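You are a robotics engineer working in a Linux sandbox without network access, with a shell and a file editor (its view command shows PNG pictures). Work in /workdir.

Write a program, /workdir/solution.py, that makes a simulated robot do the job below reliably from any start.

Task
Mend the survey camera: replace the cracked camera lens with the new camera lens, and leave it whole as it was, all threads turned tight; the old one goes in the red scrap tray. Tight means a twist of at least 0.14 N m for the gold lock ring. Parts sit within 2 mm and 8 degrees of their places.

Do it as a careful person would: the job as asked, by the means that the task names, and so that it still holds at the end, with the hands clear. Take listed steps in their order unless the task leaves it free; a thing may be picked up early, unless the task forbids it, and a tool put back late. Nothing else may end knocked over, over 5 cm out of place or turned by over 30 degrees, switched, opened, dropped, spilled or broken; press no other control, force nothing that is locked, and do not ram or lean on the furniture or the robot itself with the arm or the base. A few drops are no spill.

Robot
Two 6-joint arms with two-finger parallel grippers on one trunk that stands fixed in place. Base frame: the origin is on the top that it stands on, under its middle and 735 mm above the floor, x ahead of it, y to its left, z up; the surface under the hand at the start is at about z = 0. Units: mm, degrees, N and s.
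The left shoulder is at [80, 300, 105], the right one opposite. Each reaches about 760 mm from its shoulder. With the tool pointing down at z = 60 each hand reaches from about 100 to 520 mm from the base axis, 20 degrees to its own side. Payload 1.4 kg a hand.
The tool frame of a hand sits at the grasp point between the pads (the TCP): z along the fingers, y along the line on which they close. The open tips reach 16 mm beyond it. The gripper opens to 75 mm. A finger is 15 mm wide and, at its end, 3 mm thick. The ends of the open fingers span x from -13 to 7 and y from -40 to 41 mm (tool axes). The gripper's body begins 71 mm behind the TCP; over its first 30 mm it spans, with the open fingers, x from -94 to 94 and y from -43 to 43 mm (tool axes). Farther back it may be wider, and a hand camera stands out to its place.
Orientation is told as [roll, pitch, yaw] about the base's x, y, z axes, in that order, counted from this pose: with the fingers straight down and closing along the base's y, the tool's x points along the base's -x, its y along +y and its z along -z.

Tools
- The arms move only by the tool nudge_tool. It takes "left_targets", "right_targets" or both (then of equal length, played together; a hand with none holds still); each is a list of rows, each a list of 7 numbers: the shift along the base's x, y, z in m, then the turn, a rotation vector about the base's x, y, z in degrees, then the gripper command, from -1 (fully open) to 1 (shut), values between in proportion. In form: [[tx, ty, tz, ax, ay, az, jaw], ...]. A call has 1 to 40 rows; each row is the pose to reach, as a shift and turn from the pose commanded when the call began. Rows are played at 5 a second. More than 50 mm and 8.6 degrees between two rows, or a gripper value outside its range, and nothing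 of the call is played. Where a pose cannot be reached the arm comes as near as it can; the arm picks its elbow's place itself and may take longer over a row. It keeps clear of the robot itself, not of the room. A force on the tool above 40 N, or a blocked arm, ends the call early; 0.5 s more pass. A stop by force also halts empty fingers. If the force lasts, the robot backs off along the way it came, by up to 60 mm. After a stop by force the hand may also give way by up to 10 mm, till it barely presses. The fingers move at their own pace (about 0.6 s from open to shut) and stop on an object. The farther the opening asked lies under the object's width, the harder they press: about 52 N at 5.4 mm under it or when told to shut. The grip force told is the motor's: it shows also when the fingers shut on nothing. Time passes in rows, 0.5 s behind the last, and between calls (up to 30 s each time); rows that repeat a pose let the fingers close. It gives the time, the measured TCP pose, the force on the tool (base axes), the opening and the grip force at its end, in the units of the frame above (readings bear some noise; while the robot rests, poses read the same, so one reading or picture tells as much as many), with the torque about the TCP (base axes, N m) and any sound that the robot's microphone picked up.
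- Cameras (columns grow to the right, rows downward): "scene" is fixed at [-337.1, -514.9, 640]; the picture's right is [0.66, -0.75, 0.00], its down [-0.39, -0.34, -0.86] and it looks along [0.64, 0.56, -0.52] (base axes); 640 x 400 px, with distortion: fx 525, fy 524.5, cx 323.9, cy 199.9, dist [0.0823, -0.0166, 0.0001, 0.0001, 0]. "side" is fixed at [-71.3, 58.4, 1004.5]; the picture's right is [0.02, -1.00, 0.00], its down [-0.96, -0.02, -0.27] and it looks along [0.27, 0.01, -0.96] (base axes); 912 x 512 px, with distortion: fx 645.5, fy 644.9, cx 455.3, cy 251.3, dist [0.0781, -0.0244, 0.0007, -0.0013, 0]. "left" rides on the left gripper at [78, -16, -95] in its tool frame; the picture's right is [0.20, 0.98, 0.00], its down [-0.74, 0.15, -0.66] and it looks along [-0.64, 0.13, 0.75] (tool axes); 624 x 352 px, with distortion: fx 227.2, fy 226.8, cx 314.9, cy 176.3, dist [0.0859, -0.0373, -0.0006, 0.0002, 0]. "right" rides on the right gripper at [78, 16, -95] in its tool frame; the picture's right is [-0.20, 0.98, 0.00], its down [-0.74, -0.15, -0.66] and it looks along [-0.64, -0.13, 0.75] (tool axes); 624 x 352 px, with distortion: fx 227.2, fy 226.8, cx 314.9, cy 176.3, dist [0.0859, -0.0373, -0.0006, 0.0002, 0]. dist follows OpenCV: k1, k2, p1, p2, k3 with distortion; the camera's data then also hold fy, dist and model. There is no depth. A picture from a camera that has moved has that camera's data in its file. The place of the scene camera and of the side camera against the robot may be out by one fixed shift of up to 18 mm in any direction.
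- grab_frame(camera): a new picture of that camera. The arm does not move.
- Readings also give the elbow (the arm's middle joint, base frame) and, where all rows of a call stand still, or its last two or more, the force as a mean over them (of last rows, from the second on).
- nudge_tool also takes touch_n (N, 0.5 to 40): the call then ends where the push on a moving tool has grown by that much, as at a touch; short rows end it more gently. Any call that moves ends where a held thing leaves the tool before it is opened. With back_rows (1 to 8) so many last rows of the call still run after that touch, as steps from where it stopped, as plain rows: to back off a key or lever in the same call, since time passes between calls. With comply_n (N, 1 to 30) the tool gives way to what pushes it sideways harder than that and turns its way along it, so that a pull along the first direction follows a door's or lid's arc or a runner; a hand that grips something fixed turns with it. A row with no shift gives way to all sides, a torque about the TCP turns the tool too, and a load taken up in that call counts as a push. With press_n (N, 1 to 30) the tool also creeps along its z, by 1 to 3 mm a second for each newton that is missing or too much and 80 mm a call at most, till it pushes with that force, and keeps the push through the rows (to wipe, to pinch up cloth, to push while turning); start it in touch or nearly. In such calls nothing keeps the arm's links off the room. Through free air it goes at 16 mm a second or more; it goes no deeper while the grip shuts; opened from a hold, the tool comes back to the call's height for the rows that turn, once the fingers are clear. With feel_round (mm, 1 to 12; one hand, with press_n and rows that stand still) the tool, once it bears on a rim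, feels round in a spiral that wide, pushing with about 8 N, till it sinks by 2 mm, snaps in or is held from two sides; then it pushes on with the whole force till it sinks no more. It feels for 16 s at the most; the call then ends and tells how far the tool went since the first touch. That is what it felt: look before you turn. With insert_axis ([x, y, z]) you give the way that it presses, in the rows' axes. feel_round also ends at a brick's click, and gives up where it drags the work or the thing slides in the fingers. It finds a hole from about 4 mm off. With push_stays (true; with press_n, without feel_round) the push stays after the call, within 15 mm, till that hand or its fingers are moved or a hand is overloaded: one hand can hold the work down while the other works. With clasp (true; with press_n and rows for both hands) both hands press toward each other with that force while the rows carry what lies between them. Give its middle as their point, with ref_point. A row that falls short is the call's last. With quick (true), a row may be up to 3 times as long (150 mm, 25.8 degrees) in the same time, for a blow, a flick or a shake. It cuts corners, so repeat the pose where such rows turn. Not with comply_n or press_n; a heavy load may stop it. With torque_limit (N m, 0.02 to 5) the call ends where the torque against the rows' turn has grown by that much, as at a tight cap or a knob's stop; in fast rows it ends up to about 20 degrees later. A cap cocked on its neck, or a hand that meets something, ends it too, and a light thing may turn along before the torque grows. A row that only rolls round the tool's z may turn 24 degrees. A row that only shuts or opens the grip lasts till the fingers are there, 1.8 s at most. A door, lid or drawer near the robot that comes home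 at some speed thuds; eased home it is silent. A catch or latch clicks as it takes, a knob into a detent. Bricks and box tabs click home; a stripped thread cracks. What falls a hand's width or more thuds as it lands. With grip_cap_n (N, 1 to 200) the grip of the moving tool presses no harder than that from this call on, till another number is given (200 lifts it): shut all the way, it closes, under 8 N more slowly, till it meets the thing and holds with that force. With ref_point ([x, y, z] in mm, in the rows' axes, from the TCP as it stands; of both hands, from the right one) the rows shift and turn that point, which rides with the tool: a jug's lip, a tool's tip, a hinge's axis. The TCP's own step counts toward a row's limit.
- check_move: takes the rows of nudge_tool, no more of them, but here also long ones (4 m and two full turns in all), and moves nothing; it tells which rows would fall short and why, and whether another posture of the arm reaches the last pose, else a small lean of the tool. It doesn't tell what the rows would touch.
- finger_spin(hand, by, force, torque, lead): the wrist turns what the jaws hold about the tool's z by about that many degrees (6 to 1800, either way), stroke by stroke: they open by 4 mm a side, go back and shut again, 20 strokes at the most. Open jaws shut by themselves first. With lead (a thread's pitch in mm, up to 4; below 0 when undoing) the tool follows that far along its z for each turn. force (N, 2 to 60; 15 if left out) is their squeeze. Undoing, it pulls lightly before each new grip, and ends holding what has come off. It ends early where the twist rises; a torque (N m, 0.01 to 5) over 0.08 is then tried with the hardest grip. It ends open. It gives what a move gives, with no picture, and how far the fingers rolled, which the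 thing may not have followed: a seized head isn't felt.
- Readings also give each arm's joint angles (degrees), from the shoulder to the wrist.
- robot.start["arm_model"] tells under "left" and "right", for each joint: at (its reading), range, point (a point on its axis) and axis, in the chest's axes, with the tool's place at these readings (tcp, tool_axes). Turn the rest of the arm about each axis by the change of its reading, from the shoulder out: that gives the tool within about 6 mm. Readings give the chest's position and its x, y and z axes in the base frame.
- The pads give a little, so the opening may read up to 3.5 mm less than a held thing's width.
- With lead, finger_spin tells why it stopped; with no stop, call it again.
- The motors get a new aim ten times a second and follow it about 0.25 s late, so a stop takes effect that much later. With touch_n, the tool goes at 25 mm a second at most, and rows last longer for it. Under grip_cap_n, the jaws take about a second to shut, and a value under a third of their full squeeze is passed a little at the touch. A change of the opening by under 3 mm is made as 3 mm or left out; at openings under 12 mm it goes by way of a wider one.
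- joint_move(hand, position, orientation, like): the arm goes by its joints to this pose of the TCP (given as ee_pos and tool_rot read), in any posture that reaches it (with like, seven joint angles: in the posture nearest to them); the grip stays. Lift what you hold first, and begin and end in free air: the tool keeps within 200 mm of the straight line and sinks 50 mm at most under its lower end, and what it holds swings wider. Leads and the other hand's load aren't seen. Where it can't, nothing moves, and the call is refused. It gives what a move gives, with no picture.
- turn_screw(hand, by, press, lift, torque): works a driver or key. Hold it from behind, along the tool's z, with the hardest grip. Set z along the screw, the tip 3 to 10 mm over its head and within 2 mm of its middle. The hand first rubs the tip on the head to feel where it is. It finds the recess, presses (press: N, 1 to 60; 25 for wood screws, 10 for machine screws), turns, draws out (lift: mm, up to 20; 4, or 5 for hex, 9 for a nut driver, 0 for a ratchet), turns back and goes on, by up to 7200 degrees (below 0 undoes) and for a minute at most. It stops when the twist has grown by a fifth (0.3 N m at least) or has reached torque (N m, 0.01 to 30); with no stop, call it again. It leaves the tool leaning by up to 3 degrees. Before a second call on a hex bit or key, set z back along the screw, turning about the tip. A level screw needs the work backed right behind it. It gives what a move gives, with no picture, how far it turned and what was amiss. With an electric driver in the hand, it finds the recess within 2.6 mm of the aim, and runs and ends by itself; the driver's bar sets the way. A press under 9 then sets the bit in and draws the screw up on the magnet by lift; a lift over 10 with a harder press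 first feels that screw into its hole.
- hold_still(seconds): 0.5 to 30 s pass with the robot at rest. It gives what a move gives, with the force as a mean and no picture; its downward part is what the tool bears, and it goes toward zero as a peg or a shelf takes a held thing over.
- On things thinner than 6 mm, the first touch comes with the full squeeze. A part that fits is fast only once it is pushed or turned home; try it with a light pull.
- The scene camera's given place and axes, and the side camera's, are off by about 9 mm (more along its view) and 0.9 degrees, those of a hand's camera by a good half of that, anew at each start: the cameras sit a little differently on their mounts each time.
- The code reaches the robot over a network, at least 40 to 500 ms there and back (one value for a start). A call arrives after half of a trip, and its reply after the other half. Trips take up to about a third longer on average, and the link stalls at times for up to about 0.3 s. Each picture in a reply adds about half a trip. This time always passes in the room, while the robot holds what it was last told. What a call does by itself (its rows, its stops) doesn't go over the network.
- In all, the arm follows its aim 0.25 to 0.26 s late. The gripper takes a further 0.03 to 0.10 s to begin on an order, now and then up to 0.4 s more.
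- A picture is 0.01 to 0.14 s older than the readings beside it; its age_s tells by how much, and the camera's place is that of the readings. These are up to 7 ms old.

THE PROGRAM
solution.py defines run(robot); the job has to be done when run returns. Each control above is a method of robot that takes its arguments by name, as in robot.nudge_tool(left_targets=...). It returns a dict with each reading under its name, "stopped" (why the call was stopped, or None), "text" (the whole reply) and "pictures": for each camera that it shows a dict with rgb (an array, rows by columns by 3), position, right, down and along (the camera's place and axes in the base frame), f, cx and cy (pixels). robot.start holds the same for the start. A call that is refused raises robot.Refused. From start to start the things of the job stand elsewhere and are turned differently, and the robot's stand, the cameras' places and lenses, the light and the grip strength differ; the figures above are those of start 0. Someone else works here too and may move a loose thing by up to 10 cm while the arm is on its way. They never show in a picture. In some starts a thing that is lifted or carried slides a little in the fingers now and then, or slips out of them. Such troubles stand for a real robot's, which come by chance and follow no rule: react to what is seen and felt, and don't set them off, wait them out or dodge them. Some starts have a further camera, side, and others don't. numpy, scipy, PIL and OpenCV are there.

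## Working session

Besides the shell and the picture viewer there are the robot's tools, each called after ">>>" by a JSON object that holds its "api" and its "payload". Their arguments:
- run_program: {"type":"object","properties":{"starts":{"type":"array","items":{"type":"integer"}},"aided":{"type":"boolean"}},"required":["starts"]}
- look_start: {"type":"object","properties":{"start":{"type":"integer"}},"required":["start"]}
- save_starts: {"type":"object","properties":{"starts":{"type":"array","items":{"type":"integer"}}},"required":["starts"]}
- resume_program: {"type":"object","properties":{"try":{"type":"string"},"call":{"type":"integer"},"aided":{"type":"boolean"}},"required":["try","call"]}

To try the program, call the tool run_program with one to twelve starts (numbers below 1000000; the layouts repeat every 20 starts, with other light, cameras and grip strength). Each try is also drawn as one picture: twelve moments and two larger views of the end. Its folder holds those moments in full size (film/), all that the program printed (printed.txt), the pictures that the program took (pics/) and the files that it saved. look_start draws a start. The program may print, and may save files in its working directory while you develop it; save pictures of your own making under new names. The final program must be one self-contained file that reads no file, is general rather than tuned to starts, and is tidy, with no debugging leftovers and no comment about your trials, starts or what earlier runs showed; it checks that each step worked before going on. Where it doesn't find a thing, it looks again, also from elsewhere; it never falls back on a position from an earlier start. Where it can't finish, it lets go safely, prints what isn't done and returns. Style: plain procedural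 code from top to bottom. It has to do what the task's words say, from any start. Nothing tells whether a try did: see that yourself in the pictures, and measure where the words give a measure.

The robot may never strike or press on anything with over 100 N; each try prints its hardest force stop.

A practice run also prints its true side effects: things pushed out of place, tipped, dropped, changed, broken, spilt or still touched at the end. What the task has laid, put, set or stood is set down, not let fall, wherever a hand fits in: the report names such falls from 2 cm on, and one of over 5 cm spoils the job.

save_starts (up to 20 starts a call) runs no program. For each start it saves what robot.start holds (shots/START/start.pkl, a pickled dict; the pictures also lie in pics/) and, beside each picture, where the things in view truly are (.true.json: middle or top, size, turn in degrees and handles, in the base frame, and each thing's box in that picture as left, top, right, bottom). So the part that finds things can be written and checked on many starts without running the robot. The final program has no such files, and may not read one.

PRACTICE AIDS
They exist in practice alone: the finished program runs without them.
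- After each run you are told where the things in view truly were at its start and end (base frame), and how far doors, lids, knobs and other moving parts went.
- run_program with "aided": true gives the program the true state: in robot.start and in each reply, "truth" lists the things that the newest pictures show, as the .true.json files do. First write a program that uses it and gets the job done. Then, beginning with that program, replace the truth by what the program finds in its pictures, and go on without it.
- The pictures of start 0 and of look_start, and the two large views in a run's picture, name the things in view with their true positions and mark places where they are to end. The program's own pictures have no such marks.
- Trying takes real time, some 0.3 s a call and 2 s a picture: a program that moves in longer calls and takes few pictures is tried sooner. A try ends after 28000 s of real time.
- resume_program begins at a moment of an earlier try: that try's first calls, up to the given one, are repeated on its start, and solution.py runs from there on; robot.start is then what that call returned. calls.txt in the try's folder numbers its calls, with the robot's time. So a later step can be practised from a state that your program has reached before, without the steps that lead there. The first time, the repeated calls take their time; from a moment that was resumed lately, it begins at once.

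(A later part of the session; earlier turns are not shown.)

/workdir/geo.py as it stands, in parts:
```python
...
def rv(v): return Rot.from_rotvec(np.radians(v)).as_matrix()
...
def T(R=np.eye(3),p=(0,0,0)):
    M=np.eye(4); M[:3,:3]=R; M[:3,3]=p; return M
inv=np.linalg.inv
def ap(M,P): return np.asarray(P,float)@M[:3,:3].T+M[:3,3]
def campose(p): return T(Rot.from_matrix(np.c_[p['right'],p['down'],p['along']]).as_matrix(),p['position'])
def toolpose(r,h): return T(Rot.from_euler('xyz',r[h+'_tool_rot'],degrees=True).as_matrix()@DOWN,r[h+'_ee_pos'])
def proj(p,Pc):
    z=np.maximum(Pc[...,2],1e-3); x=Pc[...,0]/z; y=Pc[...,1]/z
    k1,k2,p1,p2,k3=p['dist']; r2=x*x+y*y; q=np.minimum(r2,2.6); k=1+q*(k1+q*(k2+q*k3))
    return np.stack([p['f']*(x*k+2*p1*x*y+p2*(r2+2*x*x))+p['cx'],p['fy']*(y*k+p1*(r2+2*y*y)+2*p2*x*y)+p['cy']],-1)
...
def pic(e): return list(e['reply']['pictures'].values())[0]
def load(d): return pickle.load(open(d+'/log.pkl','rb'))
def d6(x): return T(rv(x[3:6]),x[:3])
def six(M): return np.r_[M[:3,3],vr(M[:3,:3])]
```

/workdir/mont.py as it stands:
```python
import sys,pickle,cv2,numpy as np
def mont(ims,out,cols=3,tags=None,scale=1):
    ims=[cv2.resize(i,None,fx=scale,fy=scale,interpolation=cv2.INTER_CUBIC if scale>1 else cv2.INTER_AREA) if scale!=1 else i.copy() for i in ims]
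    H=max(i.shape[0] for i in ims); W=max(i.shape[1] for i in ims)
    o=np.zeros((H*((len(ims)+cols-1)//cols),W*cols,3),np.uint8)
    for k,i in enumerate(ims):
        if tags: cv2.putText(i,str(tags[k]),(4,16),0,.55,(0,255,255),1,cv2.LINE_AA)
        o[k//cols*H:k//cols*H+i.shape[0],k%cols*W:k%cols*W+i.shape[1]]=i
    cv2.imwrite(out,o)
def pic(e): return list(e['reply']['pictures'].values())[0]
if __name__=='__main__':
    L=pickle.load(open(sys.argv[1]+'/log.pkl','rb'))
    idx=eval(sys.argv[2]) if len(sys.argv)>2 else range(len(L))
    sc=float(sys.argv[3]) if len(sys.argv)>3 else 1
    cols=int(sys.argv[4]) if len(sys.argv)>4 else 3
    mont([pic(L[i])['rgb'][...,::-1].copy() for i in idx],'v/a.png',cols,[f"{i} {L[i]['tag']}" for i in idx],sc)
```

View /workdir/v/a.png

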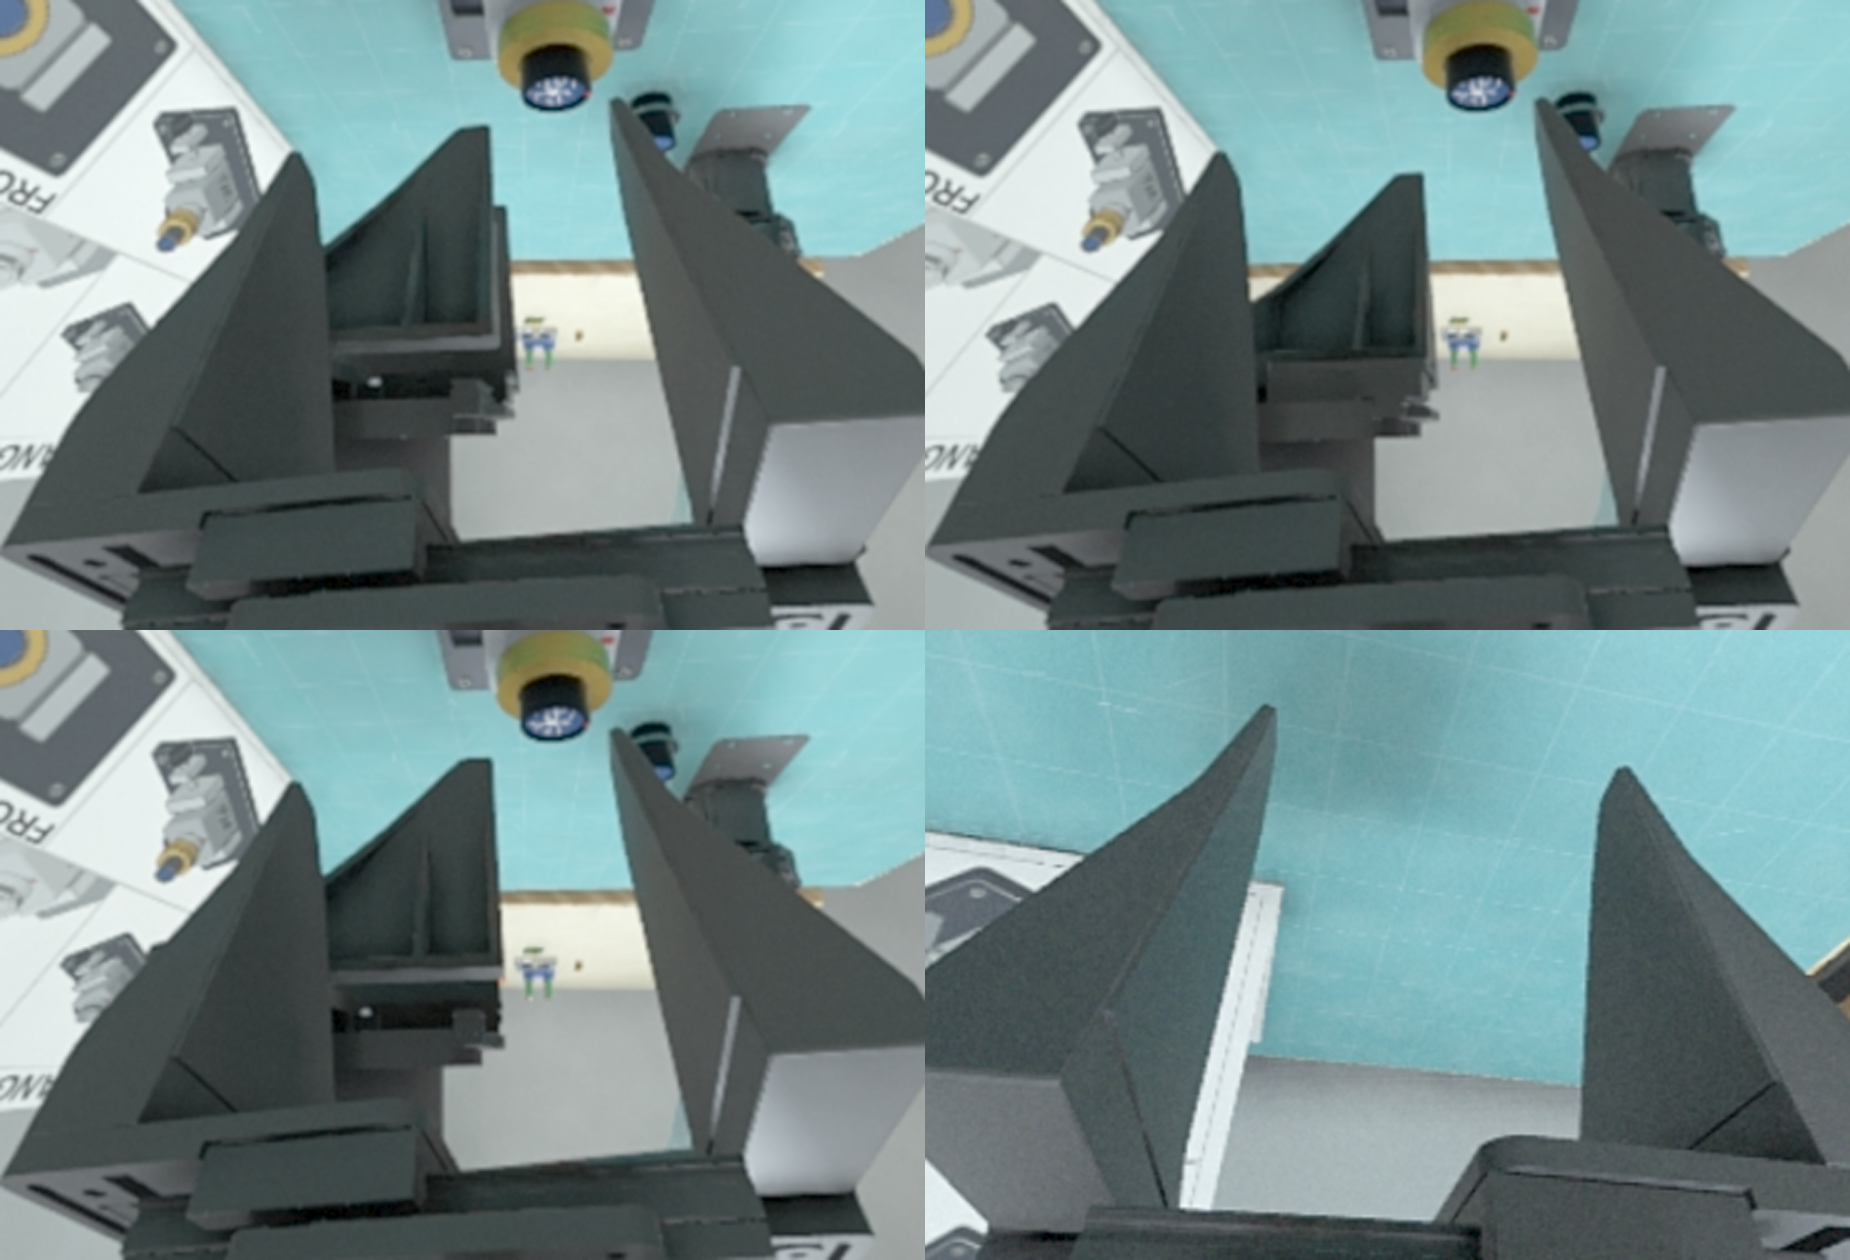

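```bash
cd /workdir; cat > edg.py <<'EOF'
from geo import *
from scipy.optimize import least_squares
MIX={'light':(1/3,1/3,1/3),'dark':(-1/3,-1/3,-1/3),'teal':(-1,.6,.4),'grey':(1,-.6,-.4),'gold':(.7,.3,-1),'blue':(-.5,-.5,1),'red':(1,-.7,-.3),'notgold':(-.7,-.3,1)}
def chan(p,n):
    k='ch'+n
    if k not in p: p[k]=cv2.GaussianBlur(p['rgb'].astype(np.float32)@np.float32(MIX[n]),(0,0),.6)
    return p[k]
def hits(img,uv,N,reach):
    st=np.arange(-reach-1,reach+1.01,.5); t=np.c_[-N[:,1],N[:,0]]; prof=0
    for k in (-1,0,1):
        at=((uv+k*t)[:,None]+st[None,:,None]*N[:,None]).astype(np.float32)
        prof=prof+cv2.remap(img,at[...,0],at[...,1],cv2.INTER_CUBIC,borderMode=cv2.BORDER_REPLICATE)/3
    sl=prof[:,2:]-prof[:,:-2]; s=st[1:-1]
    pk=(sl[:,1:-1]>=sl[:,2:])&(sl[:,1:-1]>=sl[:,:-2])
    sc=np.where(pk,sl[:,1:-1],0)*np.exp(-.5*(s[1:-1]/reach)**2); k=sc.argmax(1)+1; I=np.arange(len(uv))
    a,b,c=sl[I,k-1],sl[I,k],sl[I,k+1]
    return s[k]+.25*np.clip((a-c)/np.minimum(a-2*b+c,-1e-6),-1,1),np.where(sc.max(1)>0,b,0)
def seg(a,b,n,m=.08):
    a,b=np.array(a,float),np.array(b,float); t=np.linspace(m,1-m,n)[:,None]
    return a+(b-a)*t,np.tile((b-a)/np.linalg.norm(b-a),(n,1))
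def normals(p,Pc,Tc):
    uv=proj(p,Pc); d=proj(p,Pc+.1*Tc)-uv; d/=np.linalg.norm(d,axis=1,keepdims=True)+1e-12
    return uv,np.c_[d[:,1],-d[:,0]]
EOF
cat > fingba.py <<'EOF'
from edg import *
from mont import mont
from scipy.sparse import lil_matrix
def nominal(h):
    s=1 if h=='left' else -1
    al=np.array([-78.,16*s,95-4.]); 
    return None
# nominal mount from given data
Xs={'left':[],'right':[]}; sets=[]
for s in range(40):
    d=pickle.load(open(f'shots/{s}/start.pkl','rb'))
    for h in Xs:
        Xs[h].append(six(inv(toolpose(d,h))@campose(d['pictures'][h])))
        sets.append((h,[(d['pictures'][h],d[h+'_finger_gap'])]))
X0={h:d6(np.mean(v,0)) for h,v in Xs.items()}
for h in Xs: print(h,np.mean(Xs[h],0),np.std(Xs[h],0)); print(np.array2string(X0[h],precision=4))
L=load('runs/003_start0'); sets.append(('left',[(pic(L[i]),L[i]['reply']['left_finger_gap']) for i in (0,1,2,3,7,8)]))
L=load('runs/004_start10')
sets.append(('left',[(pic(L[i]),L[i]['reply']['left_finger_gap']) for i in (0,1,2,3,6,8)]))
sets.append(('right',[(pic(L[i]),L[i]['reply']['right_finger_gap']) for i in (11,12,13,14,17,19)]))
names='ax az by cx cy cz dx dy dz ex ez fx gy'.split()
P0=dict(ax=7,az=16,by=2.5,cx=7,cy=9,cz=-7,dx=7,dy=27,dz=-42,ex=-5,ez=16,fx=-45,gy=0)
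def model(v,g):
    k=dict(zip(names,v)); out=[]; 
    for s in (1,-1):
        y=lambda a:s*(g/2+a)
        A=(k['ax'],y(0),k['az']);B=(k['ax'],y(k['by']),k['az']);C=(k['cx'],y(k['cy']),k['cz']);D=(k['dx'],y(k['dy']),-42)
        E=(k['ex'],y(0),k['ez']);F=(k['fx'],y(k['gy']),-35)
        segs=[(D,C,12,.1),(C,B,12,.12),(B,A,3,.3)]+([(A,E,5,.2),(E,F,16,.06)] if g>50 else [])
        for a,b,n,m in segs: out.append(seg(a,b,n,m) if s<0 else seg(b,a,n,m))
    return np.vstack([o[0] for o in out]),np.vstack([o[1] for o in out])
v=np.array([P0[n] for n in names],float); xs=np.zeros((len(sets),6))
def cam(h,x): return T(rv(x[3:])@X0[h][:3,:3],X0[h][:3,3]+x[:3])
def measure(h,x,p,g,reach):
    P,Tn=model(v,g); M=inv(cam(h,x)); uv,N=normals(p,ap(M,P),Tn@M[:3,:3].T)
    o,s=hits(chan(p,'light'),uv,N,reach); return uv+N*o[:,None],N,s>4
def coarse(h,p,g):
    P,Tn=model(v,g); I=cv2.GaussianBlur(np.log(chan(p,'light')+10),(0,0),1.5); best=(-1e9,0)
    gx,gy=cv2.Sobel(I,-1,1,0),cv2.Sobel(I,-1,0,1)
    M=inv(X0[h]); Pc=ap(M,P); _,N=normals(p,Pc,Tn@M[:3,:3].T)
    G=np.stack(np.meshgrid(np.arange(-12,12.1,1),np.arange(-12,12.1,1),np.arange(-24,24.1,2)),-1).reshape(-1,3)
    uv=proj(p,Pc[None]-G[:,None]).astype(np.float32)
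    sc=np.clip(cv2.remap(gx,uv[...,0],uv[...,1],1)*N[:,0]+cv2.remap(gy,uv[...,0],uv[...,1],1)*N[:,1],-1,1).mean(1)
    return np.r_[X0[h][:3,:3]@G[sc.argmax()],0,0,0]
for i,(h,ims) in enumerate(sets): xs[i]=coarse(h,*ims[0])
for it,reach in enumerate((6,4,3,2,2,2)):
    obs=[[measure(h,xs[i],p,g,reach) for p,g in ims] for i,(h,ims) in enumerate(sets)]
    def res(z):
        vv=z[:len(v)]; xx=z[len(v):].reshape(-1,6); r=[]
        for i,(h,ims) in enumerate(sets):
            M=inv(cam(h,xx[i]))
            for (p,g),(u,N,ok) in zip(ims,obs[i]):
                e=((proj(p,ap(M,model(vv,g)[0]))-u)*N).sum(1)*ok/.3
                r.append(np.sign(e)*np.sqrt(np.log1p(e*e/2)*2))
            r.append(np.r_[xx[i,:3]/5,xx[i,3:]/.4])
        return r
    z=np.r_[v,xs.ravel()]; r=res(z); J=lil_matrix((sum(map(len,r)),len(z))); J[:,:len(v)]=1; a=0; j=0
    for i,(h,ims) in enumerate(sets):
        n=sum(len(q) for q in r[j:j+len(ims)+1]); j+=len(ims)+1; J[a:a+n,len(v)+6*i:len(v)+6*i+6]=1; a+=n
    o=least_squares(lambda z:np.concatenate(res(z)),z,jac_sparsity=J,max_nfev=12,x_scale='jac')
    v=o.x[:len(v)]; xs=o.x[len(v):].reshape(-1,6)
    print(it,np.median(np.abs(o.fun))*.3,dict(zip(names,np.round(v,2).tolist())))
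for h in Xs:
    a=np.array([x for x,s in zip(xs,sets) if s[0]==h]); print(h,a.mean(0),a.std(0), (a[:,:3]@X0[h][:3,:3]).std(0))
print(xs[-3:])
for i in (-2,-1): print('in cam frame',six(inv(X0[sets[i][0]])@cam(sets[i][0],xs[i])), six(cam(sets[i][0],xs[i])@inv(X0[sets[i][0]])))
ims=[]
for i,j in ((-3,0),(-3,2),(-2,0),(-1,0),(-1,3),(5,0)):
    h,I=sets[i]; p,g=I[j]; im=cv2.resize(p['rgb'][110:270,140:480,::-1],None,fx=3,fy=3,interpolation=cv2.INTER_CUBIC)
    for u in proj(p,ap(inv(cam(h,xs[i])),model(v,g)[0])): cv2.circle(im,tuple(np.round((u-[140,110]+.5)*3-.5).astype(int)),1,(0,0,255),-1)
    ims.append(im)
mont(ims,'v/a.png',2)
EOF
time python3 fingba.py
```

```text
left [ 78.13 -16.11 -93.96 -34.35 -27.97  74.68] [1.11 1.26 0.43 0.07 0.06 0.05]
[[  0.2031  -0.7384  -0.6431  78.1281]
 [  0.9792   0.1532   0.1333 -16.1065]
 [  0.0001  -0.6567   0.7541 -93.957 ]
 [  0.       0.       0.       1.    ]]
right [ 77.94  16.11 -93.36 -29.52 -36.24  96.82] [0.36 0.29 0.28 0.08 0.06 0.05]
[[ -0.2028  -0.7384  -0.6431  77.9405]
 [  0.9792  -0.153   -0.133   16.1113]
 [ -0.0002  -0.6567   0.7541 -93.3648]
 [  0.       0.       0.       1.    ]]
0 0.10397045339748688 {'ax': 6.78, 'az': 17.64, 'by': 2.7, 'cx': 7.2, 'cy': 7.41, 'cz': -9.58, 'dx': 7.56, 'dy': 20.03, 'dz': -42.0, 'ex': -6.71, 'ez': 16.62, 'fx': -51.97, 'gy': 2.43}
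1 0.08717897034281306 {'ax': 6.78, 'az': 16.52, 'by': 2.91, 'cx': 7.09, 'cy': 7.51, 'cz': -10.76, 'dx': 7.31, 'dy': 20.31, 'dz': -42.0, 'ex': -6.55, 'ez': 15.82, 'fx': -50.51, 'gy': 2.31}
2 0.08082927367491871 {'ax': 6.81, 'az': 16.42, 'by': 2.89, 'cx': 7.06, 'cy': 7.52, 'cz': -10.77, 'dx': 7.31, 'dy': 20.27, 'dz': -42.0, 'ex': -6.41, 'ez': 15.88, 'fx': -50.48, 'gy': 2.28}
3 0.07868439127668574 {'ax': 6.82, 'az': 16.39, 'by': 2.88, 'cx': 7.05, 'cy': 7.52, 'cz': -10.78, 'dx': 7.31, 'dy': 20.26, 'dz': -42.0, 'ex': -6.36, 'ez': 15.92, 'fx': -50.45, 'gy': 2.27}
4 0.07797448145253187 {'ax': 6.82, 'az': 16.37, 'by': 2.87, 'cx': 7.05, 'cy': 7.51, 'cz': -10.79, 'dx': 7.31, 'dy': 20.26, 'dz': -42.0, 'ex': -6.34, 'ez': 15.93, 'fx': -50.44, 'gy': 2.27}
5 0.0781732878714844 {'ax': 6.82, 'az': 16.37, 'by': 2.87, 'cx': 7.05, 'cy': 7.52, 'cz': -10.8, 'dx': 7.3, 'dy': 20.26, 'dz': -42.0, 'ex': -6.33, 'ez': 15.92, 'fx': -50.43, 'gy': 2.27}
left [ 0.34  0.01 -0.12 -0.04  0.03  0.01] [5.37 3.04 5.83 0.31 0.29 0.29] [3.05 2.9  7.37]
right [-0.3   0.56  0.15 -0.11 -0.03 -0.24] [5.19 2.7  4.97 0.31 0.28 0.27] [2.76 3.19 6.42]
[[ 3.73  3.02 -8.99 -0.25 -0.02  0.08]
 [-5.46 -0.29  5.44  0.06 -0.24  0.42]
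 [ 4.67  2.76 -3.1   0.06 -0.2  -0.34]]
in cam frame [-1.39  0.41  7.58 -0.22 -0.35  0.25] [-5.97 -0.95  5.13  0.06 -0.24  0.42]
in cam frame [ 1.76 -1.83 -5.7  -0.21  0.21 -0.27] [ 4.24  3.13 -3.39  0.06 -0.2  -0.34]
real	0m28.754s
user	0m28.004s
sys	0m1.269s
```

View /workdir/v/a.png

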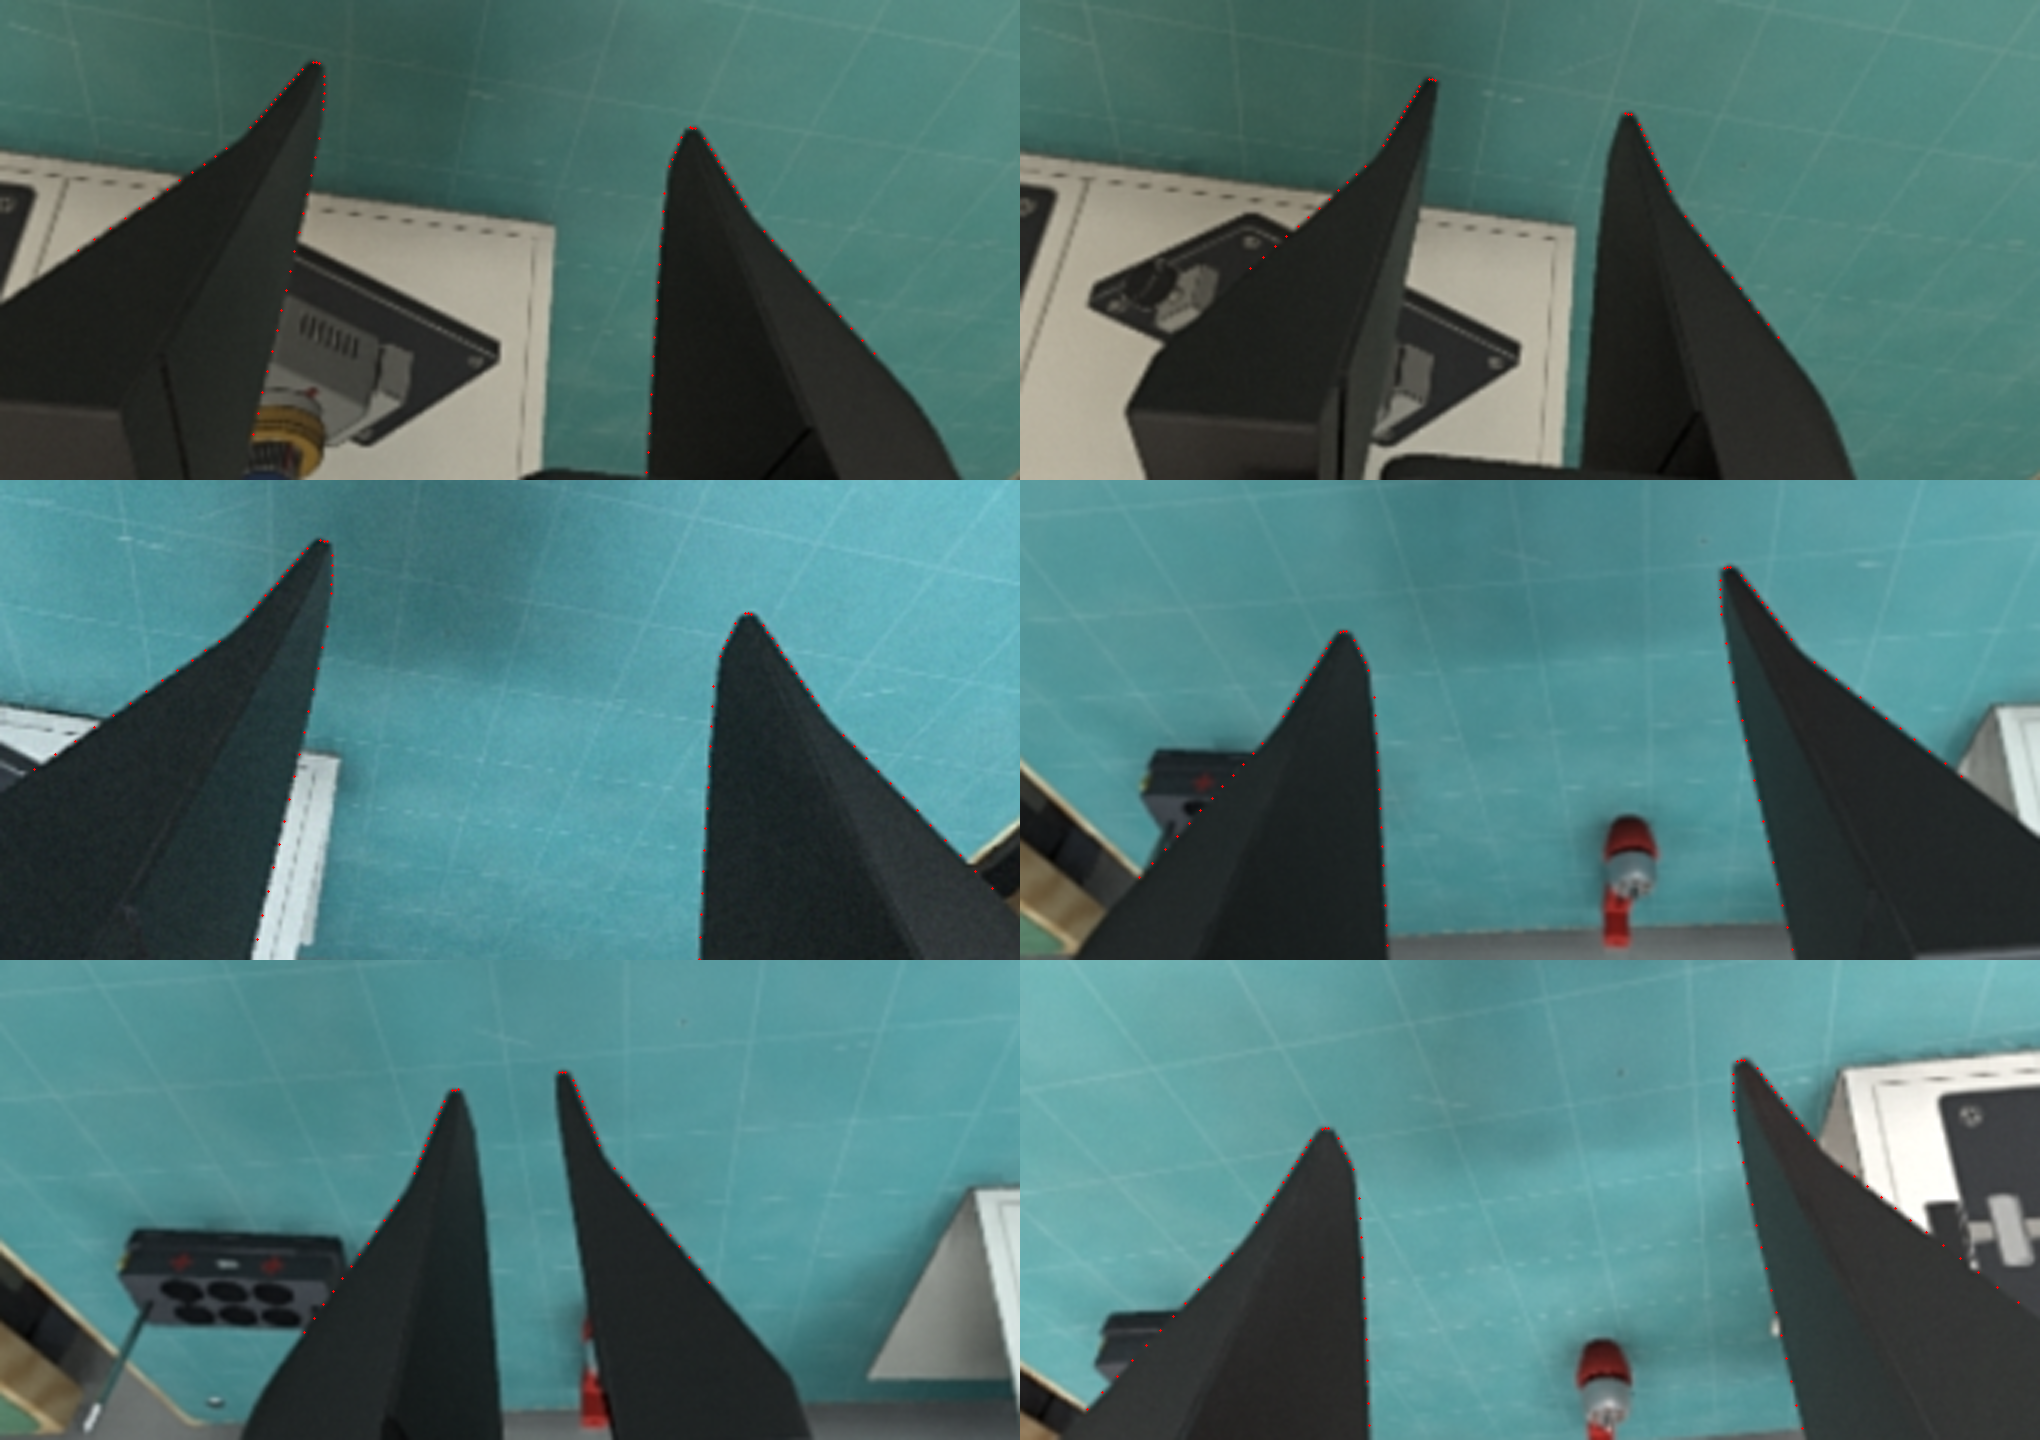

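```bash
cd /workdir; cat > fixba.py <<'EOF'
from edg import *
from mont import mont
L=load('runs/003_start0'); Ms=pickle.load(open('ms003.pkl','rb'))
def circ(c,r,n=40):
    a=np.arange(n)*2*np.pi/n
    return np.array(c)+r*np.c_[np.cos(a),np.sin(a),0*a],np.c_[-np.sin(a),np.cos(a),0*a]
def box(c,hx,hy,z,n,m):
    k=[(hx,-hy),(hx,hy),(-hx,hy),(-hx,-hy)]
    s=[seg((c[0]+k[i][0],c[1]+k[i][1],z),(c[0]+k[(i+1)%4][0],c[1]+k[(i+1)%4][1],z),n[i%2],m) for i in range(4)]
    return np.vstack([a for a,b in s]),np.vstack([b for a,b in s])
P0=dict(x=235,y=100,px=0,py=0,pz=10,phx=60,phy=100,jz=43,jhx=30,jhy=8.5,jy=49,jx=0,jy2=49,rz=86,rR=25,rr=15.5,lz=102,lR=14.5,gz=101,gR=12.5,nx=155,ny=25,nfz=16,nfR=19.5,ngz=38,nlz=39)
names=list(P0)
def model(v,C):
    k=dict(zip(names,v)); c=np.array([k['x'],k['y']]); o=[]
    o.append(('grey',*box(c+[k['px'],k['py']],k['phx'],k['phy'],k['pz'],(20,12),.1),'far'))
    o.append(('light',*box(c+[k['jx'],k['jy']],k['jhx'],k['jhy'],k['jz'],(3,10),.2),''))
    o.append(('light',*box(c+[k['jx'],-k['jy2']],k['jhx'],k['jhy'],k['jz'],(3,10),.2),''))
    o.append(('gold',*circ([*c,k['rz']],k['rR']),'far'))
    o.append(('notgold',*circ([*c,k['rz']],k['rr']),'near'))
    o.append(('dark',*circ([*c,k['lz']],k['lR']),'far'))
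    o.append(('blue',*circ([*c,k['gz']],k['gR']),''))
    n=[k['nx'],k['ny']]
    o.append(('blue',*circ([*n,k['ngz']],k['gR']),''))
    o.append(('dark',*circ([*n,k['nlz']],k['lR']),'far'))
    o.append(('grey',*circ([*n,k['nfz']],k['nfR']),'near'))
    return o
v=np.array([P0[n] for n in names],float); idx=[6,7,8,9,10,11,12,13,14]
for reach in (5,3,2,2,1.5):
    obs={}
    for i in idx:
        p=pic(L[i]); M=inv(Ms[i]); ob=[]
        for ch,P,Tn,side in model(v,Ms[i]):
            uv,N=normals(p,ap(M,P),Tn@M[:3,:3].T)
            o,s=hits(chan(p,ch),uv,N,reach); out=np.c_[Tn[:,1],-Tn[:,0]]; d=((P[:,:2]-Ms[i][:2,3])*out).sum(1)
            ok=(s>5)&(uv[:,0]>4)&(uv[:,1]>4)&(uv[:,0]<620)&{'':True,'far':d>0,'near':d<0}[side]
            ob.append((uv+N*o[:,None],N,ok))
        obs[i]=ob
    def res(vv):
        return np.concatenate([((proj(pic(L[i]),ap(inv(Ms[i]),m[1]))-u)*N).sum(1)[ok] for i in idx for m,(u,N,ok) in zip(model(vv,Ms[i]),obs[i])])
    r=least_squares(res,v,loss='cauchy',f_scale=.3); v=r.x
    print(np.median(np.abs(r.fun)),dict(zip(names,np.round(v,2).tolist())))
ims=[]
for i in (6,7,10,12,13,14):
    p=pic(L[i]); x0=130 if i<13 else 240; y0=0 if i<13 else 70
    im=cv2.resize(p['rgb'][y0:y0+210,x0:x0+320,::-1],None,fx=3,fy=3,interpolation=cv2.INTER_CUBIC)
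    for m,(u,N,ok) in zip(model(v,Ms[i]),obs[i]):
      for a,b in zip(proj(p,ap(inv(Ms[i]),m[1])),ok): cv2.circle(im,tuple(np.round((a-[x0,y0]+.5)*3-.5).astype(int)),1,(0,0,255) if b else (255,0,255),-1)
    ims.append(im)
mont(ims,'v/a.png',2)
EOF
time python3 fixba.py
```

```text
0.20496943027362377 {'x': 235.26, 'y': 100.14, 'px': 0.02, 'py': -0.1, 'pz': 11.73, 'phx': 59.68, 'phy': 99.67, 'jz': 44.22, 'jhx': 29.3, 'jhy': 8.28, 'jy': 48.81, 'jx': 0.06, 'jy2': 49.06, 'rz': 86.47, 'rR': 24.4, 'rr': 15.37, 'lz': 101.96, 'lR': 14.5, 'gz': 100.93, 'gR': 12.03, 'nx': 155.03, 'ny': 24.61, 'nfz': 18.44, 'nfR': 19.6, 'ngz': 37.55, 'nlz': 38.65}
0.19256539768994815 {'x': 235.26, 'y': 100.15, 'px': 0.03, 'py': -0.09, 'pz': 11.74, 'phx': 59.67, 'phy': 99.67, 'jz': 44.2, 'jhx': 29.29, 'jhy': 8.28, 'jy': 48.82, 'jx': 0.07, 'jy2': 49.07, 'rz': 86.48, 'rR': 24.41, 'rr': 15.38, 'lz': 101.96, 'lR': 14.49, 'gz': 101.03, 'gR': 12.05, 'nx': 155.03, 'ny': 24.59, 'nfz': 18.64, 'nfR': 19.67, 'ngz': 37.55, 'nlz': 38.64}
0.17570000955515108 {'x': 235.26, 'y': 100.14, 'px': 0.03, 'py': -0.08, 'pz': 11.74, 'phx': 59.67, 'phy': 99.68, 'jz': 44.21, 'jhx': 29.29, 'jhy': 8.28, 'jy': 48.82, 'jx': 0.07, 'jy2': 49.05, 'rz': 86.48, 'rR': 24.41, 'rr': 15.38, 'lz': 101.96, 'lR': 14.49, 'gz': 100.92, 'gR': 12.03, 'nx': 155.02, 'ny': 24.58, 'nfz': 18.59, 'nfR': 19.66, 'ngz': 37.51, 'nlz': 38.64}
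0.17443565795736327 {'x': 235.25, 'y': 100.13, 'px': 0.04, 'py': -0.07, 'pz': 11.74, 'phx': 59.67, 'phy': 99.67, 'jz': 44.21, 'jhx': 29.28, 'jhy': 8.28, 'jy': 48.82, 'jx': 0.08, 'jy2': 49.05, 'rz': 86.48, 'rR': 24.41, 'rr': 15.38, 'lz': 101.96, 'lR': 14.49, 'gz': 100.81, 'gR': 12.03, 'nx': 155.02, 'ny': 24.59, 'nfz': 18.58, 'nfR': 19.66, 'ngz': 37.55, 'nlz': 38.65}
0.17014913786910527 {'x': 235.26, 'y': 100.13, 'px': 0.04, 'py': -0.08, 'pz': 11.74, 'phx': 59.66, 'phy': 99.67, 'jz': 44.21, 'jhx': 29.28, 'jhy': 8.28, 'jy': 48.83, 'jx': 0.07, 'jy2': 49.04, 'rz': 86.49, 'rR': 24.4, 'rr': 15.39, 'lz': 101.96, 'lR': 14.49, 'gz': 100.76, 'gR': 12.02, 'nx': 155.02, 'ny': 24.59, 'nfz': 18.58, 'nfR': 19.66, 'ngz': 37.52, 'nlz': 38.65}
real	0m8.448s
user	0m13.874s
sys	0m0.068s
```

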